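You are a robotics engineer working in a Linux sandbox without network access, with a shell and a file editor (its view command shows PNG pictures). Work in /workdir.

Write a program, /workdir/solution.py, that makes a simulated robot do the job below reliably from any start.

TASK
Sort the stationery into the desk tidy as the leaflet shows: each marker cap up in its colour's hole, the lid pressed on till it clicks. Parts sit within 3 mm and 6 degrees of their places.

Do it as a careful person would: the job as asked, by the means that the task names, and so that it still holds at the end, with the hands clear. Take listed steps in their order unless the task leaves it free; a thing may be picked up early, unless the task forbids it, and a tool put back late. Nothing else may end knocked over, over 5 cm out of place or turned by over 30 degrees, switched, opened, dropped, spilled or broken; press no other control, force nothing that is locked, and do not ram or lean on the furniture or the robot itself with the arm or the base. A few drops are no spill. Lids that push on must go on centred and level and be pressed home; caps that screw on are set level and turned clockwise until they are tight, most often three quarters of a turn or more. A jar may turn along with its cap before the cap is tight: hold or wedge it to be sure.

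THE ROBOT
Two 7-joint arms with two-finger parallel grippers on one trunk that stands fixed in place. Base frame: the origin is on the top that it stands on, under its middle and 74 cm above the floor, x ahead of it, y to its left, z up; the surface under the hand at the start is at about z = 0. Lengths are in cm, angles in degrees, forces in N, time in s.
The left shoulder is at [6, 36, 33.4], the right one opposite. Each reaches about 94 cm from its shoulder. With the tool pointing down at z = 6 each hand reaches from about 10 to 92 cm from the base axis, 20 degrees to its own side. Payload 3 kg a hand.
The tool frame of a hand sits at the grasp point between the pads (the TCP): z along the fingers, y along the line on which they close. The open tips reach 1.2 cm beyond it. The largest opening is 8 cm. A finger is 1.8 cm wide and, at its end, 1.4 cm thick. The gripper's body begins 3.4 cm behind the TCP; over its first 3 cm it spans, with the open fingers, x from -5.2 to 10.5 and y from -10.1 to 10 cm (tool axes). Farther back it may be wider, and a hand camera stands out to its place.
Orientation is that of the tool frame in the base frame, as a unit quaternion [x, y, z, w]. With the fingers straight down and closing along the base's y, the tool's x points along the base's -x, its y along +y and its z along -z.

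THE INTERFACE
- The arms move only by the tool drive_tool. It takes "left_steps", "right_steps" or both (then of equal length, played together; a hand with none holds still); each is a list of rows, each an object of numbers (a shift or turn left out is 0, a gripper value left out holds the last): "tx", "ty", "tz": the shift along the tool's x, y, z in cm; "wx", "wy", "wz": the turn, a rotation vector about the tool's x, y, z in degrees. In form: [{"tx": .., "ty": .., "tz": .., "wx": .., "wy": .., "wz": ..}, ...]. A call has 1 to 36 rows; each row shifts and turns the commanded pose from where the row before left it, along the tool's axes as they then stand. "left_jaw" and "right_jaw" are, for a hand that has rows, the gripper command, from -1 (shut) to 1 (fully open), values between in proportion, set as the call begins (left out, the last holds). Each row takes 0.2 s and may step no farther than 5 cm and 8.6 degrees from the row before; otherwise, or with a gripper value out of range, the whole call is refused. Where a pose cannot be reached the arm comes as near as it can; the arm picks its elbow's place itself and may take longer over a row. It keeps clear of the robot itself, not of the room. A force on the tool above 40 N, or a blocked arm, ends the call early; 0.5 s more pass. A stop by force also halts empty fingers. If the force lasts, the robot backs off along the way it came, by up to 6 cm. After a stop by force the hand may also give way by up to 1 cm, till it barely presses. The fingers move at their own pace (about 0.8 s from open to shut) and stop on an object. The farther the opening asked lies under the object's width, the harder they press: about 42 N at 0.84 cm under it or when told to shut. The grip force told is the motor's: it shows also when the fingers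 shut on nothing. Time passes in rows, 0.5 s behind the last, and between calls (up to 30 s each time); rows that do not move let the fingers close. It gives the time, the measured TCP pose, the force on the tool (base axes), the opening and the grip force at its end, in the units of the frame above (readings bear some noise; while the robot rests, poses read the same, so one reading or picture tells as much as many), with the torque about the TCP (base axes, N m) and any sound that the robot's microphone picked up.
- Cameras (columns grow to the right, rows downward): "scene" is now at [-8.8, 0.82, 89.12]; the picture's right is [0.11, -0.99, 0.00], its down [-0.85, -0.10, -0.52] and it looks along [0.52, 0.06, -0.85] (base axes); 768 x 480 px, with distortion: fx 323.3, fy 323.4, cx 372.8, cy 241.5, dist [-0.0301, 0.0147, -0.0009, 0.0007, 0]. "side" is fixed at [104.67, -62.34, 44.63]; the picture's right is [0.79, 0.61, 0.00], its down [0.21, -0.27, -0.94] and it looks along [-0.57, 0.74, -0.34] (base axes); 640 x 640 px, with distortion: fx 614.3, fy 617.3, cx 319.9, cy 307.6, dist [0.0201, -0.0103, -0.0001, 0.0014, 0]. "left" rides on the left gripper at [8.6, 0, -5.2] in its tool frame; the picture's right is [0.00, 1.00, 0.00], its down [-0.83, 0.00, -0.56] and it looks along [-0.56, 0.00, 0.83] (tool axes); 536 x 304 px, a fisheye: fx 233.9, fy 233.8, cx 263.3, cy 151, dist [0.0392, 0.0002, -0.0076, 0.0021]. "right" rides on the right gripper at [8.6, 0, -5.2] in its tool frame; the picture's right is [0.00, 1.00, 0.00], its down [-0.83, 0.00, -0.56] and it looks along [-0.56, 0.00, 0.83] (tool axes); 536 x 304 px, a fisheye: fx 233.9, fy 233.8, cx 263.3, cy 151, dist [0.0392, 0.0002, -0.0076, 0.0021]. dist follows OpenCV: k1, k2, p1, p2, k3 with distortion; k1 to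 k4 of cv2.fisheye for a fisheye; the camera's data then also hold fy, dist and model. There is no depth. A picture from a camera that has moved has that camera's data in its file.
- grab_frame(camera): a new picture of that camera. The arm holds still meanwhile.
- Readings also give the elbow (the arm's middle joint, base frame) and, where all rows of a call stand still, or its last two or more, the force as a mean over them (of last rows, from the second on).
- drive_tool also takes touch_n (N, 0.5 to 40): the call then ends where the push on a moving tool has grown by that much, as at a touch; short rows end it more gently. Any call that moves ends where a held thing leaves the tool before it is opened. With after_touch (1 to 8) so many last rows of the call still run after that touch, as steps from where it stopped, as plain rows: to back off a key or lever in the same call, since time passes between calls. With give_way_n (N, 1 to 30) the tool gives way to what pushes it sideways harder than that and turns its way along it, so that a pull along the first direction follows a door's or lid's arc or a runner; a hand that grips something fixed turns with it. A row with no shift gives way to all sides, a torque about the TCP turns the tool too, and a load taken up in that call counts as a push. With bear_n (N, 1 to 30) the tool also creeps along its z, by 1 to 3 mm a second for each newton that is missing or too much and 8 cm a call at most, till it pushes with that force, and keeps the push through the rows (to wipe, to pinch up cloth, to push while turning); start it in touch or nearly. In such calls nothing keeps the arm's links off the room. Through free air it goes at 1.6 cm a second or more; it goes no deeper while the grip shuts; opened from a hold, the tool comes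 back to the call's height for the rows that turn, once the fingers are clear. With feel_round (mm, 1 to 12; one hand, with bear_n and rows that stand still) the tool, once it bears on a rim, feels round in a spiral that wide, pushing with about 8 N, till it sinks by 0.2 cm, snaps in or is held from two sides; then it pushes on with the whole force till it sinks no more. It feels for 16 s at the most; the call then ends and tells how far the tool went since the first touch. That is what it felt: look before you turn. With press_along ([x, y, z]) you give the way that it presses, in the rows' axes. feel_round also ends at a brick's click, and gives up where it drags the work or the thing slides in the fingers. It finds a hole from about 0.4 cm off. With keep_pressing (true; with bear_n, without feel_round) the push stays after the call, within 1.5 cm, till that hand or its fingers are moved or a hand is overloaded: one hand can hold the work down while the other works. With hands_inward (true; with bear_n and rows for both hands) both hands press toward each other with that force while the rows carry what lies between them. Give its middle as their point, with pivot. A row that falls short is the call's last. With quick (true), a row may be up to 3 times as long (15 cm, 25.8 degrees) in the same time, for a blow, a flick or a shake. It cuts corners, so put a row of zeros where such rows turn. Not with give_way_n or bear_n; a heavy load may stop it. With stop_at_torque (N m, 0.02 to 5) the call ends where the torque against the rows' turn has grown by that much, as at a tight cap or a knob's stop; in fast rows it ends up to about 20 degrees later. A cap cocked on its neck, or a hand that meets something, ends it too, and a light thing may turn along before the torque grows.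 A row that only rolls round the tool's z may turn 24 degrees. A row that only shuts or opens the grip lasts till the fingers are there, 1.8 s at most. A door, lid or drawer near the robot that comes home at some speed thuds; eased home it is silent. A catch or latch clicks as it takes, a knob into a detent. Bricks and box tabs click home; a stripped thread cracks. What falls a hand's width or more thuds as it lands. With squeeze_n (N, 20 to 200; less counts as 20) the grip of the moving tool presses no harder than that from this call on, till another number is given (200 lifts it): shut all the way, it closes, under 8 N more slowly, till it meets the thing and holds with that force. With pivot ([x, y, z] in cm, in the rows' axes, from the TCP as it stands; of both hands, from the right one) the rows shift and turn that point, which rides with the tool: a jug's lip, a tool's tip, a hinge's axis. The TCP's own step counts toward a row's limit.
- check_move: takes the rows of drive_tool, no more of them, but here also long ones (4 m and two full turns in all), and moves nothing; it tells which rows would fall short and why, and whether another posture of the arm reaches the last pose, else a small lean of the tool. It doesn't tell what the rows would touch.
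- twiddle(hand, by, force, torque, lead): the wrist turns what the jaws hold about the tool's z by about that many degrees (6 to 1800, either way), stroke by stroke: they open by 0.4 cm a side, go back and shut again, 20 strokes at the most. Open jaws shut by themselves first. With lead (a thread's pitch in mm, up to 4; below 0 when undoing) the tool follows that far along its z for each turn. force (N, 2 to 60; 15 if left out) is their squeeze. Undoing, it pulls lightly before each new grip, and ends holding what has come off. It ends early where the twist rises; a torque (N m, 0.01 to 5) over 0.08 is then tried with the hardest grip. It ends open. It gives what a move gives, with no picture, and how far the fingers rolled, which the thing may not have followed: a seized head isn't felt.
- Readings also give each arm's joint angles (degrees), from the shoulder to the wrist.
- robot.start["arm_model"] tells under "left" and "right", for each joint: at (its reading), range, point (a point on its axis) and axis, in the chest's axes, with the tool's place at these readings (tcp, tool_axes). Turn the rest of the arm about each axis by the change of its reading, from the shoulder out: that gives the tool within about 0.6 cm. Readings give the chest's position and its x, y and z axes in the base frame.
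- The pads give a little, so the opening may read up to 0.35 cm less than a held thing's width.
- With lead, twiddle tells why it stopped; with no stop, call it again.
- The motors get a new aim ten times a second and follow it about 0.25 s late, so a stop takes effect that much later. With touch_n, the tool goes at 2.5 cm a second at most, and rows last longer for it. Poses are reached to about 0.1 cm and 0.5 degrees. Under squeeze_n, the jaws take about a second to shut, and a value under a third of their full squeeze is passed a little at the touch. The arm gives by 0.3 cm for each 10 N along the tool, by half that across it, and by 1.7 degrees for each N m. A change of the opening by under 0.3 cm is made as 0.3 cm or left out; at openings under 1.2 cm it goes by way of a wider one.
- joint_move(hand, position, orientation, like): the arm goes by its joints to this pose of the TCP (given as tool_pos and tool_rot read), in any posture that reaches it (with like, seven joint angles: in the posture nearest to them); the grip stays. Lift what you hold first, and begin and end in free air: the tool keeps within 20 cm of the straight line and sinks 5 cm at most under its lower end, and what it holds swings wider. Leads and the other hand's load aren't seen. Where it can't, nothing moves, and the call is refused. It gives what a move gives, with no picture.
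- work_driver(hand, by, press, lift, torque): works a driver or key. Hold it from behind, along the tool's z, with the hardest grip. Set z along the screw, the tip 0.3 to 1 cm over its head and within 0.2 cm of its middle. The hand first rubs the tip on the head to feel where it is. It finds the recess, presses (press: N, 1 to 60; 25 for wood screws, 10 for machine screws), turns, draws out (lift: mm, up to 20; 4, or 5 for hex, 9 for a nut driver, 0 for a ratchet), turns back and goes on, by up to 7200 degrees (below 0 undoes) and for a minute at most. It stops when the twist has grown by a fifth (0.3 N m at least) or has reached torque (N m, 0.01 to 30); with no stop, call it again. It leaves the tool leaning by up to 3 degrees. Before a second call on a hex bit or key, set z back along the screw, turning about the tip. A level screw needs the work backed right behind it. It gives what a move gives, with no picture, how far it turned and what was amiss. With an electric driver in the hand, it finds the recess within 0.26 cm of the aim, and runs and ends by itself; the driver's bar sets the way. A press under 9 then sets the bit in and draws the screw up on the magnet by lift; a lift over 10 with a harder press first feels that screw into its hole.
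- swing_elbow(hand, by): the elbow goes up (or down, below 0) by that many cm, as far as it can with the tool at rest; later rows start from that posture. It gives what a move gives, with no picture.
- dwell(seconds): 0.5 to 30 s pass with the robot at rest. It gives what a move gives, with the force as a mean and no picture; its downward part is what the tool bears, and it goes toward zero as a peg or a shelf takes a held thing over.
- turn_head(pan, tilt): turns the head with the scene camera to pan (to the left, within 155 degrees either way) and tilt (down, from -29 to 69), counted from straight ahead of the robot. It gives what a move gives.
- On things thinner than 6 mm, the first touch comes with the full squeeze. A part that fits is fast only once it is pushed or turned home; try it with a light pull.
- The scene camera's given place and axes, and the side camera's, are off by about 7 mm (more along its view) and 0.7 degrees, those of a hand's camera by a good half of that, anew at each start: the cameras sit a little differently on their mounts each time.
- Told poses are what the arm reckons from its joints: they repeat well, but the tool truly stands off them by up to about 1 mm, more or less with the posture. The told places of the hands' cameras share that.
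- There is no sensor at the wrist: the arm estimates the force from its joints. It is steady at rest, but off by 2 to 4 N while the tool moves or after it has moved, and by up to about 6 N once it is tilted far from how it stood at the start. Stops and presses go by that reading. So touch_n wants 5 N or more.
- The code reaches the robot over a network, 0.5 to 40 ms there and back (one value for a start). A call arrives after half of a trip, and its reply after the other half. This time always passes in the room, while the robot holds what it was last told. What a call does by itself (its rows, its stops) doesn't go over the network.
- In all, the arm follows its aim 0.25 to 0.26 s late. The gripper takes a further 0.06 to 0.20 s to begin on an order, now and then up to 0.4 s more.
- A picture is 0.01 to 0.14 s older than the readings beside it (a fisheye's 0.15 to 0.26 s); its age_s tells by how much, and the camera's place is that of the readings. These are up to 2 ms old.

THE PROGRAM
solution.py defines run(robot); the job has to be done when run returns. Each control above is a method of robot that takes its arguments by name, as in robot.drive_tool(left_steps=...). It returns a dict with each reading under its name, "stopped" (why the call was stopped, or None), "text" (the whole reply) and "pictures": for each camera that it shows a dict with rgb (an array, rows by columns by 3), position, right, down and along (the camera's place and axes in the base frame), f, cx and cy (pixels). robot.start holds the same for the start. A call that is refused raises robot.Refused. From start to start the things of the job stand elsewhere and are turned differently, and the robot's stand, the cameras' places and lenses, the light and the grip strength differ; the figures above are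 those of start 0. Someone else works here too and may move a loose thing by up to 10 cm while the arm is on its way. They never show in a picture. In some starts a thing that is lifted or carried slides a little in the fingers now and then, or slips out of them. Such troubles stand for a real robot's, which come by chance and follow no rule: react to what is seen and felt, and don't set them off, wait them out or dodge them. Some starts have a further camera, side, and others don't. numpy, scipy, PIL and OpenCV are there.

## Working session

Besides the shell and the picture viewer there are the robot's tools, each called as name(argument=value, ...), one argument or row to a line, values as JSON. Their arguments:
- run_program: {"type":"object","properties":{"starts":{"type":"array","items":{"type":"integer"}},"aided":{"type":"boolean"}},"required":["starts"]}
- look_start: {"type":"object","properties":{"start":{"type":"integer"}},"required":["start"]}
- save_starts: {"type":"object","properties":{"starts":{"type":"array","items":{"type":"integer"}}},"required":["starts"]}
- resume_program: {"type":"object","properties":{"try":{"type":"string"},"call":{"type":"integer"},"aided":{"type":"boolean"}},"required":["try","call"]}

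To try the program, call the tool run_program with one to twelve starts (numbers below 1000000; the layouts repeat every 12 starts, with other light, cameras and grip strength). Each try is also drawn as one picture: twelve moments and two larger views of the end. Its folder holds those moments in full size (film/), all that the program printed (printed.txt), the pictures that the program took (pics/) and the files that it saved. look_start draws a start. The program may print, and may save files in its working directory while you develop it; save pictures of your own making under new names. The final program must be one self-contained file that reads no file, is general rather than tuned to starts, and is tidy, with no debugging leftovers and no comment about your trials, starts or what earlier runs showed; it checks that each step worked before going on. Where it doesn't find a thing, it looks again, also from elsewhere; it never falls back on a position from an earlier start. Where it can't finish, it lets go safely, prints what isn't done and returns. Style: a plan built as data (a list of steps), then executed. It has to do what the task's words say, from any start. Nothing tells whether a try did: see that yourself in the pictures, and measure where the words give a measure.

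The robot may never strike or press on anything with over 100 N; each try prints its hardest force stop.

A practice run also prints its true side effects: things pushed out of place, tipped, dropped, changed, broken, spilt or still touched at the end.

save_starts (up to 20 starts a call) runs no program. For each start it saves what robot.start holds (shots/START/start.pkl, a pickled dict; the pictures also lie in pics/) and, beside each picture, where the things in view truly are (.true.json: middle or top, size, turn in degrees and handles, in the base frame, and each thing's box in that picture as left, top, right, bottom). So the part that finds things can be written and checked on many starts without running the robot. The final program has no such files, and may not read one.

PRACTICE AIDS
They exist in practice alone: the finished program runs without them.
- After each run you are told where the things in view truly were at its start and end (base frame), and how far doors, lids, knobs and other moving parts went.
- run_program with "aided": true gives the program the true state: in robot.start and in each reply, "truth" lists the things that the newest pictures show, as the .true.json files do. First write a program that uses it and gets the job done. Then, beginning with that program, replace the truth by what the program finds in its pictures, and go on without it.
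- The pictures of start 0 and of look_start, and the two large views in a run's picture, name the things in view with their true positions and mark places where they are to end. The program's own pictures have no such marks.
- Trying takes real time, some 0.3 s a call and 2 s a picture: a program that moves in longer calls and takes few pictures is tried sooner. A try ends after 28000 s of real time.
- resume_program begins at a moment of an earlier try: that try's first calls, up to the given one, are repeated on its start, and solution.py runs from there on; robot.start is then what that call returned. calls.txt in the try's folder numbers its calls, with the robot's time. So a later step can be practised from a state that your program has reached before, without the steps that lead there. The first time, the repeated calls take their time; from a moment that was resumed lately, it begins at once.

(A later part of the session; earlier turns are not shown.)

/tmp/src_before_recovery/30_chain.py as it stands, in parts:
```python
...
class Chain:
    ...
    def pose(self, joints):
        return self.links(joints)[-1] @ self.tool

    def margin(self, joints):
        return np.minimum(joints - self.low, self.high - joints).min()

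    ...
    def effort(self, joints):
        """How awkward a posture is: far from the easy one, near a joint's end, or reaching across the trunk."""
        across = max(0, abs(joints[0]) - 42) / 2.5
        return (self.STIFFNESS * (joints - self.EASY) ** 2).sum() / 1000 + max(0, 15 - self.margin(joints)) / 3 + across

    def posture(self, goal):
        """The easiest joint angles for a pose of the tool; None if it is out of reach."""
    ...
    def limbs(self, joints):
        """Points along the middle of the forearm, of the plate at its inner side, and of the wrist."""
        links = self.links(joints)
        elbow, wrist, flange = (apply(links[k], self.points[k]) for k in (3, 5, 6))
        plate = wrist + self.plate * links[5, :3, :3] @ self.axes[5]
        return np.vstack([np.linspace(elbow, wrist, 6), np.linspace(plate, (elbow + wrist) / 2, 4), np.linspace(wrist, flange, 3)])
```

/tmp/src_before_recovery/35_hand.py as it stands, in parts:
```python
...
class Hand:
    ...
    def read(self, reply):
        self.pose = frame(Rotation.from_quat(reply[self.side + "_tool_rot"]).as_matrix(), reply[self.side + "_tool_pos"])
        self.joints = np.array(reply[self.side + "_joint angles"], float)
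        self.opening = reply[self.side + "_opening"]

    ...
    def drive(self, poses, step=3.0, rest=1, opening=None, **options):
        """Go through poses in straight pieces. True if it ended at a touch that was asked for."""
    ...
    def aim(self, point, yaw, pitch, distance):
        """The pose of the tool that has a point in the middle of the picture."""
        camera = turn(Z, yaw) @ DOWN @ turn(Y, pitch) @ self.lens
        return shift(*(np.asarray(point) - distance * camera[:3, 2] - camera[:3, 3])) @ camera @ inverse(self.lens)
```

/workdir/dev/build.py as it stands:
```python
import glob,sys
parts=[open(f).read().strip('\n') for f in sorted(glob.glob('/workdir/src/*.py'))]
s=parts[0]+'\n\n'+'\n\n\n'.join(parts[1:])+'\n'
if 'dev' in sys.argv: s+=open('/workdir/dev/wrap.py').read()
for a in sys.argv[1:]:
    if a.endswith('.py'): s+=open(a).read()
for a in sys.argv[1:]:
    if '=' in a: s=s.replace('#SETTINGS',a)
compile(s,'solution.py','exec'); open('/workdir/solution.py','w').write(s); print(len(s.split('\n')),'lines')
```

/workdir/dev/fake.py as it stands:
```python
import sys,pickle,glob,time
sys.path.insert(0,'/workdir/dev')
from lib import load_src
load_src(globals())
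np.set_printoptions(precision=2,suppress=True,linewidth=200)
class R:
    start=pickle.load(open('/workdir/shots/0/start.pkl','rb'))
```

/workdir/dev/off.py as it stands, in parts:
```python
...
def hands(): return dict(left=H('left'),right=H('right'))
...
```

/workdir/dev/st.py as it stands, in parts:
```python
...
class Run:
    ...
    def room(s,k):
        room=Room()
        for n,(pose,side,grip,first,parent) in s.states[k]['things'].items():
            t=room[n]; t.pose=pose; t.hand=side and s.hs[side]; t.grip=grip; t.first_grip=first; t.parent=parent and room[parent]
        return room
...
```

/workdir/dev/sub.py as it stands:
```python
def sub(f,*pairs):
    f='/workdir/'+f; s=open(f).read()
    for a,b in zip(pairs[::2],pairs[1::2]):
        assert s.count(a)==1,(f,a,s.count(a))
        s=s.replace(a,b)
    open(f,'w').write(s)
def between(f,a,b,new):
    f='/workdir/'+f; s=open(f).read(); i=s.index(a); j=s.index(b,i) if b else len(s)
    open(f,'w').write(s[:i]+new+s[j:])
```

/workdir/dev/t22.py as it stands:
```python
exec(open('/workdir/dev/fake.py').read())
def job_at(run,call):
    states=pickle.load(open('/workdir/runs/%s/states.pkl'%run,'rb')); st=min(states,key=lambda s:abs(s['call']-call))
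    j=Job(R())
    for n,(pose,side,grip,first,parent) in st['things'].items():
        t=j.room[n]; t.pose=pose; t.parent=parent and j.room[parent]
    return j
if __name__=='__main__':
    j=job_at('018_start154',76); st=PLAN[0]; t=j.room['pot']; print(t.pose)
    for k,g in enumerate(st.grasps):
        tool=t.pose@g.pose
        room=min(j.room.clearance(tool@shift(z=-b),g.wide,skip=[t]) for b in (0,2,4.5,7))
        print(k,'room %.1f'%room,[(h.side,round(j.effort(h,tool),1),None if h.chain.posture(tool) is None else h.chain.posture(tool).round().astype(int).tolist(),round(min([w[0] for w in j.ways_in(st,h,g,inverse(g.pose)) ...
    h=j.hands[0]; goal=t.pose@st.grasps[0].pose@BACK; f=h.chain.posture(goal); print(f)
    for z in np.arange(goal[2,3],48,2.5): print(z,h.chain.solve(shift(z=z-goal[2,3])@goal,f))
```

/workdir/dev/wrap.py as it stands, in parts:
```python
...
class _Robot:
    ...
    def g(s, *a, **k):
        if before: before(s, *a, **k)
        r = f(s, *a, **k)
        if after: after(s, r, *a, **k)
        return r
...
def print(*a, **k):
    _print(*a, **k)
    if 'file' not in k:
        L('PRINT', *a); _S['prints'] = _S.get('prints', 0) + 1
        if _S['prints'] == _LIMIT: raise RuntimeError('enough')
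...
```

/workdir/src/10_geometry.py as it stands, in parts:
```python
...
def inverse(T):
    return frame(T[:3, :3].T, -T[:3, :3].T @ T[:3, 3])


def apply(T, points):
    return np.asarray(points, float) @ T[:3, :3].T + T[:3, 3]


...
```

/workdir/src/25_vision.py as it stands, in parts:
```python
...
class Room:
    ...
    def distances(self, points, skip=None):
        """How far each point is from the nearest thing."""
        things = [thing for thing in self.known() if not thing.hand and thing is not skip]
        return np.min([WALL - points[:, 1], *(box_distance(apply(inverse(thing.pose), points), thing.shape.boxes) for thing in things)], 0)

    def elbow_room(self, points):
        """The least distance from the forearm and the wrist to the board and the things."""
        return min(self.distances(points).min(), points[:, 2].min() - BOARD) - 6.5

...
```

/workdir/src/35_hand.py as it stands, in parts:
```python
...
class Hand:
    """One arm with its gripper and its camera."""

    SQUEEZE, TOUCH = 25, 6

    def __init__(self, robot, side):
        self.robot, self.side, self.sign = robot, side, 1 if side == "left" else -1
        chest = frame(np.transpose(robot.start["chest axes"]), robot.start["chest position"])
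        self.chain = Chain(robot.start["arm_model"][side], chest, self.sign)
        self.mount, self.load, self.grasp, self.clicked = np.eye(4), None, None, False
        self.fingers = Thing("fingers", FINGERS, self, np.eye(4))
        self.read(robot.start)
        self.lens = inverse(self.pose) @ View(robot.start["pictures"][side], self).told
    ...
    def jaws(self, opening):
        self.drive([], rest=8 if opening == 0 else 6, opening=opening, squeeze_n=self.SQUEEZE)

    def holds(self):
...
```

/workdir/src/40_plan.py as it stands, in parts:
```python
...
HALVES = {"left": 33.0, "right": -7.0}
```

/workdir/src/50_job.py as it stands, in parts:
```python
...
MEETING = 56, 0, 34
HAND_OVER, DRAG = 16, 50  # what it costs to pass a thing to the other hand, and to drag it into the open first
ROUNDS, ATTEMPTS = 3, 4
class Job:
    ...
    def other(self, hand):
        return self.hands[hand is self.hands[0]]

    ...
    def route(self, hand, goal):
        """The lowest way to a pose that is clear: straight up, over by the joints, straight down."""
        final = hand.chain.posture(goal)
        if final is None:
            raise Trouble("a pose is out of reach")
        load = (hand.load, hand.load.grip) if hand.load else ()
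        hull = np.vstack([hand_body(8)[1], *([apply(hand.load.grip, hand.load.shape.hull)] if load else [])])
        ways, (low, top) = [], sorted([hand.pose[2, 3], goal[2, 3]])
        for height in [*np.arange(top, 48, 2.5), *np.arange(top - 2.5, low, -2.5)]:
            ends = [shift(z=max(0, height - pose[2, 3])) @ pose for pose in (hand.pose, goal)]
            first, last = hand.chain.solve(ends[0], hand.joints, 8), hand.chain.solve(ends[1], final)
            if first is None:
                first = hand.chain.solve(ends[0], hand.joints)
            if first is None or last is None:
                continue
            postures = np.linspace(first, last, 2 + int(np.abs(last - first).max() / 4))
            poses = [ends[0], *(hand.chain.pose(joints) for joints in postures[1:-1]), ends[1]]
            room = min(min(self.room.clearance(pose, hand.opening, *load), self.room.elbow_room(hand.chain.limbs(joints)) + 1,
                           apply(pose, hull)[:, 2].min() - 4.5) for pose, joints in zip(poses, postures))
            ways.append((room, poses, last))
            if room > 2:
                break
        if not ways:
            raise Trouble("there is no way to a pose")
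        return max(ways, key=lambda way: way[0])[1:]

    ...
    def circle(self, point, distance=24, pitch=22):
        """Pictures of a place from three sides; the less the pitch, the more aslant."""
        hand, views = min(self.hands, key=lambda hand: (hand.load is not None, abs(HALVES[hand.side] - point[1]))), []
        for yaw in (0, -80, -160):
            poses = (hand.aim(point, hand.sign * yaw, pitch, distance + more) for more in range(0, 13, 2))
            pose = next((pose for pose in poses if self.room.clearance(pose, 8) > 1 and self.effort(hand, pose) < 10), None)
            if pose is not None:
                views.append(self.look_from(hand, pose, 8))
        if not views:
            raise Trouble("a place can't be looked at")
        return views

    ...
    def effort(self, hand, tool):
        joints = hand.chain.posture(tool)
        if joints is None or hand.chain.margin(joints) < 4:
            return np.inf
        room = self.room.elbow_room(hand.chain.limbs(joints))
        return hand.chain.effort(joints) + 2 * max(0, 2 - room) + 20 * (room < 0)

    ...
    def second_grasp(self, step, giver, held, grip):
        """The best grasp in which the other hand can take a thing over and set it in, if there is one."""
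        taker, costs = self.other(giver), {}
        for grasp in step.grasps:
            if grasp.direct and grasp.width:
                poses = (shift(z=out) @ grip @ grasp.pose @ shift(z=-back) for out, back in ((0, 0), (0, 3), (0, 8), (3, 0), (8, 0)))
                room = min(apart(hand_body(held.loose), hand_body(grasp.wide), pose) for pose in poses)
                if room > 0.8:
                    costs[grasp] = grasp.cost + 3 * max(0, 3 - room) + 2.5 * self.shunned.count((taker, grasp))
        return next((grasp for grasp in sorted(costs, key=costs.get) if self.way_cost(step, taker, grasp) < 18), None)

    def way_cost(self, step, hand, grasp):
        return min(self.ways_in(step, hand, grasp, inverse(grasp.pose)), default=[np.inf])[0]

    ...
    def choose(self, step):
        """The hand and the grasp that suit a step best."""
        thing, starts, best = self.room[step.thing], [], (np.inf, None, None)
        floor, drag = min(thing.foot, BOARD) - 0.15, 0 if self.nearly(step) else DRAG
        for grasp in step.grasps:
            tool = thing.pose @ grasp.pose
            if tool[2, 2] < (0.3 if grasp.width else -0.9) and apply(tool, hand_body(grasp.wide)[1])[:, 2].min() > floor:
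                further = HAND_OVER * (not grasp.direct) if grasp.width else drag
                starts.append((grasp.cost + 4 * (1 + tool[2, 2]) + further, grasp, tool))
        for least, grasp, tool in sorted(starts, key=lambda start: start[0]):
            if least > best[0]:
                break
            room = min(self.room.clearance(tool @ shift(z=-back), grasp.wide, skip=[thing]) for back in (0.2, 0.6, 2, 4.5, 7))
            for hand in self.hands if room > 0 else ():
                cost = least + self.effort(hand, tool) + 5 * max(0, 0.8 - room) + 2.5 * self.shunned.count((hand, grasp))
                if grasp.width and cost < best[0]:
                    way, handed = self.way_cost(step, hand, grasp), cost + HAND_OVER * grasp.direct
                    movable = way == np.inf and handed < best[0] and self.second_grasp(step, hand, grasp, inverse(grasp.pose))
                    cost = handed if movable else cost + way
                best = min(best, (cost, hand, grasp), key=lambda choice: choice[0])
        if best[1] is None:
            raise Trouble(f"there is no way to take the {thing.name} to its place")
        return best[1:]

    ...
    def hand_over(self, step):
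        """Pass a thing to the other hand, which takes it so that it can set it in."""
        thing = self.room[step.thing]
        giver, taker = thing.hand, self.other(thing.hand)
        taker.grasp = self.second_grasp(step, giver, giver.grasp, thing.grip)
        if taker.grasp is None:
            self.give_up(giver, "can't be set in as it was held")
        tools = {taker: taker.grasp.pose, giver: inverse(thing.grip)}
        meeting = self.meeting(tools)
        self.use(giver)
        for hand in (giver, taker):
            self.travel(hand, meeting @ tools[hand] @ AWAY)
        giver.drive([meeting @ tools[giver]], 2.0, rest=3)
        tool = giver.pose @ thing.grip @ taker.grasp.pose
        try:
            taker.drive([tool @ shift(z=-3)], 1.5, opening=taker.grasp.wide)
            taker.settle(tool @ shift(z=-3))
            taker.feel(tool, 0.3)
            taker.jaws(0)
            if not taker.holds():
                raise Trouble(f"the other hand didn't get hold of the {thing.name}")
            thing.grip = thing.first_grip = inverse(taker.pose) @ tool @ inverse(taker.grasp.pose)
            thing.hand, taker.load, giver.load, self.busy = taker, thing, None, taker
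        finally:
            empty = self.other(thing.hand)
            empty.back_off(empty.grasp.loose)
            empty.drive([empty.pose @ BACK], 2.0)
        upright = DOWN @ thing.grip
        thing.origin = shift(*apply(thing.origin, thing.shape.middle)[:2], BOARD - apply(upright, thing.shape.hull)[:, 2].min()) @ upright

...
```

```bash
cd /workdir && cat > dev/t35.py <<'E'
__name__='x'
exec(open('/workdir/dev/t22.py').read())
j=job_at('022_start164',444); h=j.hands[1]; q=np.array([67.1, 75.1, -12.8, 45.4, -38.3, 136.5, -43.5])
links=h.chain.links(q); P=[apply(links[k],h.chain.points[k]) for k in range(7)]; print(np.array(P), h.chain.pose(q)[:3,3])
print(j.room.elbow_room(h.chain.limbs(q)), j.room.distances(h.chain.limbs(q)), j.room.distances(np.linspace(P[1],P[3],6)), j.room.distances(np.linspace(P[1],P[2],6)))
t=j.room['leaflet']; print(t.pose, apply(t.pose,[[0,-21,29.7],[0,21,29.7]]), h.chain.effort(q), h.chain.low,h.chain.high)
print(h.chain.posture(h.chain.pose(q)))
E
OMP_NUM_THREADS=1 python3 dev/t35.py; grep -h "travel" runs/01[5-8]*/log.txt | python3 -c "
import sys,re,numpy as np
J=np.array([[int(x) for x in re.findall(r'\[([^\]]*)\]',l)[1].split()] for l in sys.stdin]); print(len(J)); print(np.percentile(J,[0,1,5,50,95,99,100],axis=0))"
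```

```text
[[  5.99 -36.01  33.39]
 [  5.99 -36.01  33.39]
 [ 17.87  -7.87  41.52]
 [ 20.36  -6.68  33.75]
 [ 39.21  25.68  21.88]
 [ 39.21  25.68  21.88]
 [ 45.26  15.02  15.42]] [45.22  5.02 15.34]
2.4601850329565647 [ 8.96 10.13 12.48 14.85 17.21 17.55 10.83 11.78 12.72 13.67 17.55 16.   11.88] [23.66 17.85 12.53  8.4   7.81  8.96] [23.66 19.   15.27 13.25 13.94 15.65]
[[ 0.86 -0.05 -0.5  30.07]
 [ 0.04  1.   -0.03  6.45]
 [ 0.5   0.    0.87  0.31]
 [ 0.    0.    0.    1.  ]] [[ 16.34 -15.39  25.96]
 [ 14.1   26.55  26.08]] 15.503855499999997 [-164.  -99. -164.    6. -164.  -33. -209.] [164.  99. 164. 174. 164. 179. 119.]
[ 64.85  74.81  -7.79  44.99 -41.87 137.74 -41.99]Traceback (most recent call last):
  File "<string>", line 3, in <module>
    J=np.array([[int(x) for x in re.findall(r'\[([^\]]*)\]',l)[1].split()] for l in sys.stdin]); print(len(J)); print(np.percentile(J,[0,1,5,50,95,99,100],axis=0))
                                 ~~~~~~~~~~~~~~~~~~~~~~~~~~~~~^^^
IndexError: list index out of range
```

```bash
cd /workdir && python3 - <<'E'
exec(open('dev/sub.py').read())
sub('src/30_chain.py','''        """How awkward a posture is: far from the easy one, near a joint's end, or reaching across the trunk."""
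        across = max(0, abs(joints[0]) - 42) / 2.5
        return (self.STIFFNESS * (joints - self.EASY) ** 2).sum() / 1000 + max(0, 15 - self.margin(joints)) / 3 + across
''','''        """How awkward a posture is: far from the easy one, near a joint's end, stretched, or reaching across the trunk."""
        strain = max(0, 15 - self.margin(joints)) / 3 + max(0, 40 - joints[3]) / 3 + max(0, abs(joints[0]) - 42) / 2.5
        return (self.STIFFNESS * (joints - self.EASY) ** 2).sum() / 1000 + strain
''','''        """Points along the middle of the forearm, of the plate at its inner side, and of the wrist."""
        links = self.links(joints)
        elbow, wrist, flange = (apply(links[k], self.points[k]) for k in (3, 5, 6))
        plate = wrist + self.plate * links[5, :3, :3] @ self.axes[5]
        return np.vstack([np.linspace(elbow, wrist, 6), np.linspace(plate, (elbow + wrist) / 2, 4), np.linspace(wrist, flange, 3)])
''','''        """Points along the thick upper arm, the forearm, the plate at its inner side, and the wrist."""
        links = self.links(joints)
        shoulder, elbow, wrist, flange = (apply(links[k], self.points[k]) for k in (1, 3, 5, 6))
        plate = wrist + self.plate * links[5, :3, :3] @ self.axes[5]
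        return np.vstack([np.linspace(shoulder, elbow, 6)[3:] - 3 * Z, np.linspace(elbow, wrist, 6),
                          np.linspace(plate, (elbow + wrist) / 2, 4), np.linspace(wrist, flange, 3)])
''')
sub('src/25_vision.py','from the forearm and the wrist to','from the limbs of an arm to')
sub('src/50_job.py','*np.arange(top - 2.5, low, -2.5)]','*np.arange(top - 2.5, low, -2.5), low]',
'''        hand, views = min(self.hands, key=lambda hand: (hand.load is not None, abs(HALVES[hand.side] - point[1]))), []
''','''        def reluctance(hand):
            return hand.load is not None, abs(HALVES[hand.side] - point[1]) + 4 * self.effort(hand, hand.aim(point, 0, pitch, distance + 4))

        hand, views = min(self.hands, key=reluctance), []
''','''        """The best grasp in which the other hand can take a thing over and set it in, if there is one."""
        taker, costs = self.other(giver), {}
''','''        """The best grasp in which the other hand can take a thing over, if there is one, and what setting it in so costs."""
        taker, costs, best = self.other(giver), {}, (np.inf, None, np.inf)
''','''        return next((grasp for grasp in sorted(costs, key=costs.get) if self.way_cost(step, taker, grasp) < 18), None)
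''','''        for grasp in sorted(costs, key=costs.get):
            if costs[grasp] + 5 < best[0]:
                way = self.way_cost(step, taker, grasp)
                best = min(best, (costs[grasp] + way, grasp, way), key=lambda choice: choice[0]) if way < 18 else best
        return best[1:]
''','''                    movable = way == np.inf and handed < best[0] and self.second_grasp(step, hand, grasp, inverse(grasp.pose))
                    cost = handed if movable else cost + way
''','''                    if way == np.inf and handed + 3 < best[0]:
                        cost, way = handed, self.second_grasp(step, hand, grasp, inverse(grasp.pose))[1]
                    cost += way
''','taker.grasp = self.second_grasp(step, giver, giver.grasp, thing.grip)','taker.grasp = self.second_grasp(step, giver, giver.grasp, thing.grip)[0]',
'HAND_OVER, DRAG = 16, 50','HAND_OVER, DRAG = 13, 55')
sub('src/35_hand.py','''    SQUEEZE, TOUCH = 25, 6
''','''    TOUCH = 6
''','''        self.drive([], rest=8 if opening == 0 else 6, opening=opening, squeeze_n=self.SQUEEZE)
''','''        """Open or shut the fingers; they press hardest on a thin wall, which would else swing in them."""
        squeeze = 40 if self.grasp and 0 < self.grasp.width < 0.25 else 25
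        self.drive([], rest=8 if opening == 0 else 6, opening=opening, squeeze_n=squeeze)
''')
E
grep -h " travel " runs/01[5-8]*/log.txt | python3 -c "
import sys,re,numpy as np
J=np.array([[int(x) for x in re.findall(r'\[([^\]]*)\]',l)[1].split()] for l in sys.stdin if l.count('[')==2]); print(len(J)); print(np.percentile(J,[0,1,5,50,95,99,100],axis=0).round())"
cat dev/t31.py
```

```text
1530
[[ -30.  -23.  -40.   53.  -80.    1. -205.]
 [ -22.  -18.  -23.   70.  -73.   12. -175.]
 [ -13.  -10.  -12.   86.  -49.   19. -141.]
 [  12.    7.    9.  127.   -1.   48.  -16.]
 [  36.   39.   31.  157.   16.   90.   48.]
 [  44.   50.   39.  163.   81.  108.   90.]
 [  58.   65.   44.  168.   86.  135.   97.]]
import time; t0=time.time()
exec(open('/workdir/dev/fake.py').read().replace("load_src(globals())","load_src(globals()); print('load %.1f'%(time.time()-t0))"))
import re
if len(sys.argv)<2:
    for st in PLAN: print(st.thing,len(st.grasps),sum(g.direct for g in st.grasps))
    sys.exit()
def meet(j,h,g,g2):
    tools={j.other(h):g2.pose,h:g.pose}; m=j.meeting(tools)
    return ' gap %.1f'%apart(hand_body(g.loose),hand_body(g2.wide),inverse(g.pose)@g2.pose)+''.join(' %s e%.1f z%s'%(k.side,j.effort(k,m@t),(m@t)[:3,2].round(1)) for k,t in tools.items())
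F=sorted(glob.glob('/tmp/drop_*.pkl'),key=lambda f:(f.split('_')[1:3],int(f.split('_')[-1][:-4])))
for n,f in list(enumerate(F))[int(sys.argv[1])::int(sys.argv[2])]:
    run='_'.join(f.split('_')[1:3]); call=int(f.split('_')[-1][:-4]); P,fallen=pickle.load(open(f,'rb'))
    states=pickle.load(open('/workdir/runs/%s/states.pkl'%run,'rb')); s=next(s for s in states if s['call']>call)
    j=Job(R())
    for nm,(pose,side,grip,first,parent) in s['things'].items(): t=j.room[nm]; t.pose=pose; t.parent=parent and j.room[parent]
    st=next(x for x in PLAN if x.thing==s['step']); t=j.room[st.thing]; t.pose=P; t.shape=(FALLEN if fallen else SHAPES)[t.name]; t0=time.time()
    try:
        h,g=j.choose(st); direct=bool(j.ways_in(st,h,g,inverse(g.pose))); o='%s cost %.1f g%s w%.1f tilt %.0f'%(h.side,j.last_cost,g.pose[:3,3],g.width,180-lean(P@g.pose))
        if not direct: g2=g.width and j.second_grasp(st,h,g,inverse(g.pose)); o+=" DRAG %s"%j.room.way_out(t)[:3,3] if not g2 else " OVER %s %s"%(g2.pose[:3,3],g2.pose[:3,2])+meet(j,h,g,g2)
    except Trouble as e: o='NONE'
    print(n,run,call,st.thing,t.middle.round(1),'l%.0f'%lean(P),o,'%.0fs'%(time.time()-t0),flush=True)
```

```bash
cd /workdir && python3 - <<'E'
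exec(open('dev/sub.py').read())
sub('dev/t31.py',"o='%s cost %.1f g%s w%.1f tilt %.0f'%(h.side,j.last_cost,","o='%s g%s w%.1f tilt %.0f'%(h.side,","g2=g.width and j.second_grasp(st,h,g,inverse(g.pose));","g2,way=j.second_grasp(st,h,g,inverse(g.pose)) if g.width else (None,0); o+=' way %.1f'%way;")
E
ls /tmp/drop_*.pkl | wc -l
(OMP_NUM_THREADS=1 timeout 560 python3 dev/t31.py 0 2 > /tmp/a0 2>&1 & OMP_NUM_THREADS=1 timeout 560 python3 dev/t31.py 1 2 > /tmp/a1 2>&1; wait); cat /tmp/a0 /tmp/a1 | sort -n | cut -c1-230 | sed 's/  */ /g' | grep -e OVER -e DRAG -e NONE -e Err -e File
```

```text
43
3 019_start160 160 grid [ 57.2 -10.6 2.9] l152 right g[ 0.19 -0. 0.24] w6.5 tilt 5 way 1.4 OVER [0. 0. 3.95] [ 0. 0. -1.] gap 3.1 left e4.3 z[-0.1 -1. -0.1] right e4.2 z[-0.1 1. -0.2] 7s
9 020_start154 750 first divider [ 49.3 -26.8 2.7] l92 right g[-1.05 -3.3 1.95] w3.9 tilt 2 way 2.1 OVER [-0. 3.22 3.72] [ 0. -0.71 -0.71] gap 2.4 left e2.7 z[-0.4 -0.8 -0.5] right e1.5 z[-0.3 0.6 -0.7] 6s
10 020_start154 848 second divider [ 49.6 -17.4 1.1] l86 right g[-1.05 -3.3 1.95] w3.9 tilt 4 way 2.8 OVER [-0. 3.03 3.85] [ 0. -0.38 -0.92] gap 1.5 left e1.8 z[-0.3 -0.7 -0.6] right e1.7 z[-0.2 0.6 -0.7] 5s
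16 020_start157 167 green marker [58.3 4.5 2.7] l82 left g[-0. -0.4 7. ] w1.6 tilt 8 way 0.8 OVER [ 0. 0. 12.9] [ 0. 0. -1.] gap 3.2 right e2.9 z[-0.2 0.8 -0.6] left e1.3 z[-0.3 -0.6 -0.7] 13s
18 020_start157 505 black marker [ 35.2 -17.6 1.8] l91 right g[-0. -0.4 3. ] w1.6 tilt 1 way 1.2 OVER [ 0. 0. 12.9] [ 0. 0. -1.] gap 3.9 left e2.2 z[-0.2 -0.8 -0.5] right e1.1 z[-0.3 0.6 -0.8] 25s
21 020_start157 861 second divider [ 51.3 -10.9 1.2] l93 right g[-1.05 -3.3 1.95] w3.9 tilt 3 way 2.8 OVER [-0. 3.03 3.85] [ 0. -0.38 -0.92] gap 1.5 left e1.8 z[-0.3 -0.7 -0.6] right e1.7 z[-0.2 0.6 -0.7] 5s
27 020_start160 175 green marker [58.1 6.1 2.7] l82 left g[-0. -0.4 7. ] w1.6 tilt 8 way 0.8 OVER [ 0. 0. 12.9] [ 0. 0. -1.] gap 3.2 right e2.9 z[-0.2 0.8 -0.6] left e1.3 z[-0.3 -0.6 -0.7] 14s
28 020_start160 261 red marker [60.4 -6.2 1.7] l90 right g[-0. -0.4 7. ] w1.6 tilt 1 way 0.8 OVER [ 0. 0. 12.9] [ 0. 0. -1.] gap 3.2 left e2.9 z[-0.2 -0.8 -0.6] right e1.3 z[-0.3 0.6 -0.7] 21s
29 020_start160 323 black marker [60.9 -3.7 1.7] l89 left g[-0. -0.69 8.71] w1.6 tilt 23 way 1.0 OVER [ 0. 0. 12.9] [-0. -0. -1.] gap 1.7 right e2.6 z[-0.2 0.9 -0.5] left e3.0 z[-0.2 -0.8 -0.6] 10s
31 020_start160 499 first divider [55.9 -0.9 1.1] l95 left g[-1.3 0. 1.95] w0.0 tilt 5 way 0.0 DRAG [-0. -2.5 0. ] 1s
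32 020_start160 596 second divider [ 48. -24.5 2.6] l91 right g[-1.05 3.3 1.95] w3.9 tilt 1 way 1.9 OVER [-0. -3.22 3.72] [-0. 0.71 -0.71] gap 2.4 left e2.4 z[-0.3 -0.8 -0.5] right e1.4 z[-0.5 0.6 -0.6] 7s
38 020_start161 175 green marker [58.3 1.8 2.8] l82 left g[-0. -0.4 3. ] w1.6 tilt 8 way 0.9 OVER [ 0. 0. 12.9] [ 0. 0. -1.] gap 3.9 right e3.1 z[-0.2 0.8 -0.5] left e1.1 z[-0.3 -0.6 -0.8] 16s
39 020_start161 243 blue marker [45.2 12.3 3.3] l87 left g[-0. -0.4 7. ] w1.6 tilt 3 way 1.0 OVER [ 0. 0. 12.9] [ 0. 0. -1.] gap 3.2 right e2.9 z[-0.2 0.8 -0.6] left e1.3 z[-0.3 -0.6 -0.7] 14s
41 020_start161 386 black marker [ 49.8 -20.3 1.9] l90 right g[-0. -0.37 0.85] w1.6 tilt 22 way 1.2 OVER [ 0. 0. 12.9] [ 0. 0. -1.] gap 6.0 left e2.8 z[-0.1 -0.9 -0.4] right e2.6 z[-0.2 0.7 -0.6] 22s
```

```bash
cd /workdir && python3 dev/build.py dev dev/drop.py "_WHICH=['pot']; _STAGES=(1,)" && python3 -m py_compile solution.py && echo ok; cat dev/dr.py dev/sm.py
```

```text
1927 lines
ok
import sys,re,glob
for pat in sys.argv[1:]:
  for f in sorted(glob.glob('/workdir/runs/%s*/log.txt'%pat)):
    out=[]
    for l in open(f):
        w=l.split()
        if len(w)<3: continue
        if w[2]=='=====': out.append('\n  '+''.join(x[:3] for x in w[3:5])+'@'+w[0])
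        elif w[2]=='DROP': out.append('DROP z%s;'%re.findall(r'(-?[\d.]+)\s*\]',l)[-1])
        elif w[2]=='lower': out.append('ok' if w[3]=='True' else 'X')
        elif w[2]=='seated' and 'False' in l: m=re.search(r'False (\d) \[\s*([\d.]+)',l); out.append('S:%s'%m.group(2))
        elif w[2]=='PRINT' and not any(x in l for x in ('not in its','Everything','purpose','left [')): out.append('!%s(%s)'%(w[0],l.split(': ',1)[-1][:28].strip()))
        elif w[2]=='handed': out.append('OVER')
        elif w[2]=='slid': out.append('SLID')
        elif w[2]=='confirm':
            if 'False' in l: out.append('lost')
            else:
                m=re.search(r'TRUE d\[([^\]]*)\].*tilt(\d+)',l)
                out.append('f%s'%(('%.1f/%s'%(sum(float(x)**2 for x in m.group(1).split())**.5,m.group(2))) if m else '?'))
        elif w[2]=='FAILED': out.append('FAILED')
        elif 'Traceback' in l: out.append('CRASH')
    print(f.split('/')[-2],re.sub(r'\n  \S+ ok (?=\n)','',' '.join(out)))
import sys,re,glob
for pat in sys.argv[1:]:
  for f in sorted(glob.glob('/workdir/runs/%s*/log.txt'%pat)):
    out=[]
    for l in open(f):
        w=l.split()
        if len(w)<3: continue
        if w[2]=='=====': out.append('| '+''.join(x[:3] for x in w[3:5]))
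        elif w[2]=='lower':
            z=float(re.findall(r'(-?[\d.]+)\s*\]',l)[-1]); out.append(('ok' if w[3]=='True' else 'X')+('c' if w[5]!='1' else '')+('%.1f'%z if w[3]!='True' else ''))
        elif w[2]=='seated' and 'False' in l: m=re.search(r'False (\d) \[\s*([\d.]+)',l); out.append('S%s:%s'%m.groups())
        elif w[2]=='PRINT' and 'not in its' not in l and 'Everything' not in l: out.append('!%s(%s)'%(w[0],l.split(': ',1)[-1][:45].strip()))
        elif w[2]=='search' and 'False' in l: out.append('lost')
        elif 'Traceback' in l: out.append('CRASH')
    s=' '.join(out); s=re.sub(r'\| \w+ ok (?=\|)','. ',s+' |')
    print(f.split('/')[-2],s)
```

run_program(
  starts=[165,167,157,161,168,170],
  aided=true,
)

```text
start 165: the program ran to its end; ended at 301 s after 164 calls; force stops 0; side effects: none; picture: runs/023_start165/film.png
truly, at the start (base frame, cm): bamboo base middle [46.5, 11.8, 1.8], turned 90.0 degrees; mesh pot middle [37.1, -14.5, 5.4], turned 21.0 degrees; marker grid middle [54.5, -13.7, 3.1], turned 170.0 degrees; red flipchart marker middle [62.8, -6.9, 1.7], turned 96.0 degrees; black flipchart marker middle [62.7, -0.7, 1.7], turned -94.0 degrees; green flipchart marker middle [62.6, 5.1, 1.7], turned 83.0 degrees; blue flipchart marker middle [62.6, 10.8, 1.7], turned 94.0 degrees; frosted case middle [46.0, 36.8, 3.2], turned -178.0 degrees; divider middle [48.0, -26.7, 3.4], turned 90.0 degrees; memo block middle [56.8, 26.4, 1.8], turned -177.0 degrees; divider middle [48.0, -22.7, 3.4], turned 90.0 degrees; memo block middle [69.5, 27.6, 1.8], turned 166.0 degrees; big pink clip middle [65.0, -16.2, 1.4], turned 160.0 degrees; big green clip middle [64.5, 39.8, 1.4], turned 25.0 degrees; frosted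 lid middle [46.0, 50.0, 2.3], turned 180.0 degrees; slotted block middle [48.0, -24.7, 1.7], turned 90.0 degrees
truly, at the end (base frame, cm): bamboo base middle [46.7, 11.9, 1.8], turned 91.0 degrees; mesh pot middle [46.8, 0.1, 6.4], turned 0.0 degrees; marker grid middle [54.5, -13.7, 3.1], turned 170.0 degrees; red flipchart marker middle [62.8, -6.9, 1.7], turned 96.0 degrees; black flipchart marker middle [62.7, -0.7, 1.7], turned -94.0 degrees; green flipchart marker middle [62.6, 5.1, 1.7], turned 83.0 degrees; blue flipchart marker middle [62.6, 10.8, 1.7], turned 94.0 degrees; frosted case middle [46.0, 36.8, 3.2], turned -178.0 degrees; divider middle [48.0, -26.7, 3.4], turned 90.0 degrees; memo block middle [56.8, 26.4, 1.8], turned -177.0 degrees; divider middle [48.0, -22.7, 3.4], turned 90.0 degrees; memo block middle [69.5, 27.6, 1.8], turned 166.0 degrees; big pink clip middle [65.0, -16.2, 1.4], turned 160.0 degrees; big green clip middle [64.5, 39.8, 1.4], turned 25.0 degrees; frosted lid middle [46.0, 50.0, 2.3], turned 180.0 degrees; slotted block middle [48.0, -24.7, 1.7], turned 90.0 degrees
left []

start 167: the program ran to its end; ended at 293 s after 162 calls; force stops 0; side effects: none; picture: runs/023_start167/film.png
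truly, at the start (base frame, cm): bamboo base middle [41.5, 11.8, 1.8], turned 90.0 degrees; mesh pot middle [35.1, -12.1, 5.4], turned -59.0 degrees; marker grid middle [49.5, -13.7, 3.1], turned 170.0 degrees; red flipchart marker middle [57.8, -6.9, 1.7], turned 96.0 degrees; black flipchart marker middle [57.7, -0.6, 1.7], turned -94.0 degrees; green flipchart marker middle [57.6, 5.1, 1.7], turned 83.0 degrees; blue flipchart marker middle [57.6, 10.9, 1.7], turned 94.0 degrees; frosted case middle [41.0, 36.8, 3.2], turned -178.0 degrees; divider middle [43.0, -26.7, 3.4], turned 90.0 degrees; memo block middle [58.5, 18.8, 1.8], turned 81.0 degrees; divider middle [43.0, -22.7, 3.4], turned 90.0 degrees; memo block middle [63.4, 29.2, 1.8], turned -107.0 degrees; big pink clip middle [60.0, -16.2, 1.4], turned 160.0 degrees; big green clip middle [59.5, 39.9, 1.4], turned 25.0 degrees; frosted lid middle [41.0, 50.0, 2.3], turned -180.0 degrees; stationery board middle [47.5, 12.8, 0.5], turned 90.0 degrees
truly, at the end (base frame, cm): bamboo base middle [41.6, 11.9, 1.8], turned 90.0 degrees; mesh pot middle [41.6, 0.1, 6.4], turned -90.0 degrees; marker grid middle [49.5, -13.7, 3.1], turned 170.0 degrees; red flipchart marker middle [57.8, -6.9, 1.7], turned 96.0 degrees; black flipchart marker middle [57.7, -0.6, 1.7], turned -94.0 degrees; green flipchart marker middle [57.6, 5.1, 1.7], turned 83.0 degrees; blue flipchart marker middle [57.6, 10.9, 1.7], turned 94.0 degrees; frosted case middle [41.0, 36.8, 3.2], turned -178.0 degrees; divider middle [43.0, -26.7, 3.4], turned 90.0 degrees; memo block middle [58.5, 18.8, 1.8], turned 81.0 degrees; divider middle [43.0, -22.7, 3.4], turned 90.0 degrees; memo block middle [63.4, 29.2, 1.8], turned -107.0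 degrees; big pink clip middle [60.0, -16.2, 1.4], turned 160.0 degrees; big green clip middle [59.5, 39.9, 1.4], turned 25.0 degrees; frosted lid middle [41.0, 50.0, 2.3], turned -180.0 degrees; slotted block middle [43.0, -24.7, 1.7], turned 90.0 degrees
left []

start 157: the program ran to its end; ended at 273 s after 154 calls; force stops 0; side effects: none; picture: runs/023_start157/film.png
truly, at the start (base frame, cm): bamboo base middle [46.5, 11.8, 1.8], turned 90.0 degrees; mesh pot middle [41.5, -11.7, 5.4], turned 86.0 degrees; marker grid middle [54.5, -13.7, 3.1], turned 170.0 degrees; red flipchart marker middle [62.8, -6.9, 1.7], turned 96.0 degrees; black flipchart marker middle [62.7, -0.7, 1.7], turned -94.0 degrees; green flipchart marker middle [62.6, 5.1, 1.7], turned 83.0 degrees; blue flipchart marker middle [62.6, 10.8, 1.7], turned 94.0 degrees; frosted case middle [46.0, 36.8, 3.2], turned -178.0 degrees; divider middle [48.0, -26.7, 3.4], turned 90.0 degrees; memo block middle [63.5, 18.8, 1.8], turned 81.0 degrees; divider middle [48.0, -22.7, 3.4], turned 90.0 degrees; memo block middle [63.6, 29.3, 1.8], turned 145.0 degrees; big pink clip middle [65.0, -16.2, 1.4], turned 160.0 degrees; big green clip middle [64.5, 39.8, 1.4], turned 25.0 degrees; frosted lid middle [46.0, 50.0, 2.3], turned 180.0 degrees; stationery board middle [52.5, 12.8, 0.5], turned 90.0 degrees
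truly, at the end (base frame, cm): bamboo base middle [46.4, 12.0, 1.8], turned 90.0 degrees; mesh pot middle [46.3, 0.2, 6.4], turned 90.0 degrees; marker grid middle [54.5, -13.7, 3.1], turned 170.0 degrees; red flipchart marker middle [62.8, -6.9, 1.8], turned 96.0 degrees; black flipchart marker middle [62.7, -0.7, 1.7], turned -94.0 degrees; green flipchart marker middle [62.6, 5.1, 1.8], turned 83.0 degrees; blue flipchart marker middle [62.6, 10.8, 1.8], turned 94.0 degrees; frosted case middle [46.0, 36.8, 3.2], turned -178.0 degrees; divider middle [48.0, -26.7, 3.4], turned 90.0 degrees; memo block middle [63.5, 18.8, 1.8], turned 81.0 degrees; divider middle [48.0, -22.7, 3.4], turned 90.0 degrees; memo block middle [63.6, 29.3, 1.8], turned 145.0 degrees; big pink clip middle [65.0, -16.2, 1.4], turned 160.0 degrees; big green clip middle [64.5, 39.8, 1.4], turned 25.0 degrees; frosted lid middle [46.0, 50.0, 2.3], turned 180.0 degrees; slotted block middle [48.0, -24.7, 1.7], turned 90.0 degrees
left []

start 161: the program ran to its end; ended at 296 s after 156 calls; force stops 0; side effects: none; picture: runs/023_start161/film.png
truly, at the start (base frame, cm): bamboo base middle [46.5, 11.8, 1.8], turned 90.0 degrees; mesh pot middle [42.5, -13.2, 5.4], turned 98.0 degrees; marker grid middle [54.5, -13.7, 3.1], turned 170.0 degrees; red flipchart marker middle [62.8, -6.9, 1.7], turned 96.0 degrees; black flipchart marker middle [62.7, -0.6, 1.7], turned -94.0 degrees; green flipchart marker middle [62.6, 5.1, 1.7], turned 83.0 degrees; blue flipchart marker middle [62.6, 10.9, 1.7], turned 94.0 degrees; frosted case middle [46.0, 36.8, 3.2], turned -178.0 degrees; divider middle [48.0, -26.7, 3.4], turned 90.0 degrees; memo block middle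 [64.5, 24.1, 1.8], turned -74.0 degrees; divider middle [48.0, -22.7, 3.4], turned 90.0 degrees; memo block middle [65.2, 32.1, 1.8], turned 101.0 degrees; big pink clip middle [65.0, -16.2, 1.4], turned 160.0 degrees; big green clip middle [68.7, 42.3, 1.2], turned 75.0 degrees; frosted lid middle [46.0, 50.0, 2.3], turned -180.0 degrees; slotted block middle [48.0, -24.7, 1.7], turned 90.0 degrees
truly, at the end (base frame, cm): bamboo base middle [46.5, 11.7, 1.8], turned 90.0 degrees; mesh pot middle [46.6, -0.1, 6.4], turned 0.0 degrees; marker grid middle [54.5, -13.7, 3.1], turned 170.0 degrees; red flipchart marker middle [62.8, -6.9, 1.8], turned 96.0 degrees; black flipchart marker middle [62.7, -0.6, 1.8], turned -94.0 degrees; green flipchart marker middle [62.6, 5.1, 1.8], turned 83.0 degrees; blue flipchart marker middle [62.6, 10.9, 1.8], turned 94.0 degrees; frosted case middle [46.0, 36.8, 3.2], turned -178.0 degrees; divider middle [48.0, -26.7, 3.4], turned 90.0 degrees; memo block middle [64.5, 24.1, 1.8], turned -74.0 degrees; divider middle [48.0, -22.7, 3.4], turned 90.0 degrees; memo block middle [65.2, 32.1, 1.8], turned 101.0 degrees; big pink clip middle [65.0, -16.2, 1.4], turned 160.0 degrees; big green clip middle [68.7, 42.3, 1.2], turned 75.0 degrees; frosted lid middle [46.0, 50.0, 2.3], turned -180.0 degrees; slotted block middle [48.0, -24.7, 1.7], turned 90.0 degrees
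left []

start 168: the program ran to its end; ended at 395 s after 220 calls; force stops 0; side effects: none; picture: runs/023_start168/film.png
truly, at the start (base frame, cm): bamboo base middle [41.5, 11.8, 1.8], turned 90.0 degrees; mesh pot middle [32.1, -22.6, 5.4], turned 175.0 degrees; marker grid middle [49.5, -13.7, 3.1], turned 170.0 degrees; red flipchart marker middle [57.8, -6.9, 1.7], turned 96.0 degrees; black flipchart marker middle [57.7, -0.7, 1.7], turned -94.0 degrees; green flipchart marker middle [57.6, 5.1, 1.7], turned 83.0 degrees; blue flipchart marker middle [57.6, 10.8, 1.7], turned 94.0 degrees; frosted case middle [41.0, 36.8, 3.2], turned -178.0 degrees; divider middle [43.0, -26.7, 3.4], turned 90.0 degrees; memo block middle [58.5, 18.8, 1.8], turned 81.0 degrees; divider middle [43.0, -22.7, 3.4], turned 90.0 degrees; memo block middle [59.5, 28.3, 1.8], turned 104.0 degrees; big pink clip middle [60.0, -16.2, 1.4], turned 160.0 degrees; big green clip middle [59.5, 39.8, 1.4], turned 25.0 degrees; frosted lid middle [41.0, 50.0, 2.3], turned 180.0 degrees; slotted block middle [43.0, -24.7, 1.7], turned 90.0 degrees
truly, at the end (base frame, cm): bamboo base middle [41.8, 11.7, 1.8], turned 91.0 degrees; mesh pot middle [41.9, -0.1, 6.4], turned -89.0 degrees; marker grid middle [49.5, -13.7, 3.1], turned 170.0 degrees; red flipchart marker middle [57.8, -6.9, 1.8], turned 96.0 degrees; black flipchart marker middle [57.8, -0.7, 1.8], turned -94.0 degrees; green flipchart marker middle [57.6, 5.1, 1.8], turned 83.0 degrees; blue flipchart marker middle [57.6, 10.8, 1.8], turned 94.0 degrees; frosted case middle [41.0, 36.8, 3.2], turned -178.0 degrees; divider middle [43.0, -26.7, 3.4], turned 90.0 degrees; memo block middle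 [58.5, 18.8, 1.8], turned 81.0 degrees; divider middle [43.0, -22.7, 3.4], turned 90.0 degrees; memo block middle [59.5, 28.3, 1.8], turned 104.0 degrees; big pink clip middle [60.0, -16.2, 1.4], turned 160.0 degrees; big green clip middle [59.5, 39.8, 1.4], turned 25.0 degrees; frosted lid middle [41.0, 50.0, 2.3], turned -180.0 degrees; slotted block middle [43.0, -24.7, 1.7], turned 90.0 degrees
left []

start 170: the program ran to its end; ended at 310 s after 163 calls; force stops 0; side effects: none; picture: runs/023_start170/film.png
truly, at the start (base frame, cm): bamboo base middle [46.5, 16.8, 1.8], turned 90.0 degrees; mesh pot middle [42.5, -8.2, 5.4], turned 98.0 degrees; marker grid middle [54.5, -8.7, 3.1], turned 170.0 degrees; red flipchart marker middle [62.8, -1.9, 1.7], turned 96.0 degrees; black flipchart marker middle [62.7, 4.3, 1.7], turned -94.0 degrees; green flipchart marker middle [62.6, 10.1, 1.7], turned 83.0 degrees; blue flipchart marker middle [62.6, 15.8, 1.7], turned 94.0 degrees; frosted case middle [46.0, 41.8, 3.2], turned -178.0 degrees; divider middle [48.0, -21.7, 3.4], turned 90.0 degrees; memo block middle [60.8, 21.7, 1.8], turned 96.0 degrees; divider middle [48.0, -17.7, 3.4], turned 90.0 degrees; memo block middle [67.3, 34.1, 1.8], turned -134.0 degrees; big pink clip middle [65.0, -11.2, 1.4], turned 160.0 degrees; big green clip middle [64.5, 44.8, 1.4], turned 25.0 degrees; frosted lid middle [46.0, 55.0, 2.3], turned 180.0 degrees; slotted block middle [48.0, -19.7, 1.7], turned 90.0 degrees
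truly, at the end (base frame, cm): bamboo base middle [46.6, 16.8, 1.8], turned 90.0 degrees; mesh pot middle [46.6, 4.9, 6.4], turned 0.0 degrees; marker grid middle [54.5, -8.7, 3.1], turned 170.0 degrees; red flipchart marker middle [62.8, -1.9, 1.7], turned 96.0 degrees; black flipchart marker middle [62.7, 4.3, 1.7], turned -94.0 degrees; green flipchart marker middle [62.6, 10.1, 1.7], turned 83.0 degrees; blue flipchart marker middle [62.6, 15.8, 1.7], turned 94.0 degrees; frosted case middle [46.0, 41.8, 3.2], turned -178.0 degrees; divider middle [48.0, -21.7, 3.4], turned 90.0 degrees; memo block middle [60.8, 21.7, 1.8], turned 96.0 degrees; divider middle [48.0, -17.7, 3.4], turned 90.0 degrees; memo block middle [67.3, 34.1, 1.8], turned -134.0 degrees; big pink clip middle [65.0, -11.2, 1.4], turned 160.0 degrees; big green clip middle [64.5, 44.8, 1.4], turned 25.0 degrees; frosted lid middle [46.0, 55.0, 2.3], turned -180.0 degrees; slotted block middle [48.0, -19.7, 1.7], turned 90.0 degrees
left []
```

```bash
cd /workdir; python3 dev/dr.py 023; grep -v -e found -e jaws -e travel runs/023_start168/log.txt | cut -c1-200 | head -40; python3 dev/build.py dev
```

```text
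023_start157 
  pot@0 DROP z15.84; f0.1/0 ok
023_start161 
  pot@0 DROP z15.88; f0.1/90 ok
023_start165 
  pot@0 DROP z15.8; f0.0/0 ok
023_start167 
  pot@0 DROP z16.; f0.2/0 ok
023_start168 
  pot@0 DROP z18.05; f0.0/0 X X !173(stopped in row 3 (left hand)) f0.1/0
023_start170 
  pot@0 DROP z15.81; f0.1/90 ok
   0    0.0 ===== pot
  63   89.5 mount left [ 0.05  0.08 -0.56  0.04  0.18 -0.2 ]
  63   89.5 mount right [-0.15 -0.44 -0.26  0.22 -0.04  0.16]
  63   89.5  choose pot left 4 [3.63 0.   8.  ] 0.3 tilt 0 [  33.   44.   34.  100.  -32.   46. -192.]
  72  146.4   search pot True [ 32.13 -22.56   0.9 ] y-4.4 l0.1 [(1.43, 0.81), (1.38, 0.81), (0.99, 0.58), (0.99, 0.58)] TRUE d[0.03 0.05 0.  ] dy0.6 tilt0
  72  146.4  approach [ 32.13 -22.56   0.9 ] y-4.4 l0.1 [0. 0. 0. 0. 0. 0.] TRUE d[0.03 0.05 0.  ] dy0.6 tilt0
  83  162.7  DROP pot 3 41 [ 35.66 -22.38  18.05]
  85  166.7 PRINT pot: dropped on purpose
 100  195.2   hunt pot [(array([ 32.1, -22.1,   5.4]), 1), (array([ 39. , -22.9,   7.4]), 4)] [(1.59, 0.97)]
 108  212.6   confirm pot True [ 32.1  -22.14   0.91] y2.8 l0.1 TRUE d[ 0.01 -0.04  0.01] dy-0.2 tilt0
 108  212.6  choose pot left 1 [0.   3.63 8.  ] 0.3 tilt 0 [  48.   31.   16.  115.  -15.   35. -103.]
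 116  234.1   search pot True [ 32.1  -21.98   0.91] y2.5 l0.0 [(1.64, 0.96), (1.59, 0.96), (1.18, 0.7), (0.97, 0.55)] TRUE d[0.01 0.13 0.01] dy-0.5 tilt0
 116  234.1  approach [ 32.1  -21.98   0.91] y2.5 l0.0 [0. 0. 0. 0. 0. 0.] TRUE d[0.01 0.13 0.01] dy-0.5 tilt0
 130  255.0   line_up grip [ 0.01 -0.01 -0.05 -0.09  0.06 -0.18] [  0.77   0.79 119.  ] TRUE d[-0.06  0.13  0.07] dy0.3 tilt0 | parent [ 0.97  0.93 63.  ] TRUE d[ 0.03 -0.   -0.04] dy-0.0 tilt0 drift 
 134  258.9   line_up grip [ 0.04 -0.   -0.05  0.42  0.25 -0.05] [  0.88   0.84 119.  ] TRUE d[-0.05  0.13  0.13] dy0.0 tilt0 | parent [ 0.96  0.92 54.  ] TRUE d[ 0.03 -0.   -0.04] dy-0.0 tilt0 drift 
 140  265.9    stop touch [] [37.35, 0.54, 11.43] [-0.8, -1.0, -0.7] 0.26 
 140  265.9   lower False entry 5 height 0.00 [-0.41  0.4   1.65]
 145  269.9   line_up grip [-0.09 -0.01  0.1   1.26  0.1   0.14] [  0.62   0.46 117.  ] TRUE d[-0.11  0.21  1.45] dy-0.2 tilt3 | parent [ 0.91  0.81 65.  ] TRUE d[ 0.03 -0.   -0.04] dy-0.0 tilt0 drift
 151  276.1   line_up grip [-0.41  0.01  1.14  1.03  2.13 -0.49] [  0.89   0.68 110.  ] TRUE d[-0.24  0.22  0.16] dy0.7 tilt3 | parent [ 0.94  0.92 55.  ] TRUE d[-0.17  0.1  -0.04] dy-1.0 tilt0 drift 
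 160  290.5    stop touch [] [38.28, 0.57, 11.4] [-3.5, -2.8, 0.8] 0.26 
 160  290.5   lower False entry 5 height 0.00 [0.05 0.08 0.46]
 165  294.7   line_up grip [-0.42 -0.03  1.29  1.54  1.74 -0.27] [  0.82   0.78 111.  ] TRUE d[-0.11  0.08  0.15] dy-0.1 tilt1 | parent [ 0.91  0.93 68.  ] TRUE d[-0.27  0.1  -0.04] dy-1.0 tilt0 drift
 171  301.0   line_up grip [-0.4  -0.    1.31  1.36  2.01 -0.03] [  0.8    0.65 111.  ] TRUE d[-0.09  0.11  0.07] dy0.5 tilt1 | parent [ 0.96  0.92 57.  ] TRUE d[-0.27  0.1  -0.04] dy-1.0 tilt0 drift 
 173  303.9    stop stopped in row 3 (left hand): the held thing left the tool; the commanded pose is now the measured one [] [38.16, 0.31, 12.85] [-0.8, -0.4, -0.2] 0.0 [29.2, 9.6, 17.8, 143.3, -6.2,
 173  303.9 PRINT pot: stopped in row 3 (left hand): the held thing left the tool; the commanded pose is now the measured one
 191  336.5    joint_move right [ 35.91   5.82  12.97 139.23 -41.55  33.93 -76.55]
 193  338.4   hunt pot [(array([41.9, -0.1,  6.5]), 1), (array([42.4,  0.5,  4.6]), 3), (array([42.5, -1.5,  4.4]), 2)] [(1.57, 0.97)]
 205  364.6   confirm pot True [41.82 -0.23  1.96] y1.0 l1.4 TRUE d[-0.01 -0.06  0.06] dy0.0 tilt0
 217  385.1  seated pot True 3 [0.02 0.3 ] [-0.01 -0.    0.    0.   -0.01  0.15] [  0.78   0.8  464.  ] TRUE d[ 0.05  0.04 -0.05] dy-0.1 tilt0
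 220  394.8 PRINT left []
 220  394.8 cpu 71.956440383
1894 lines
```

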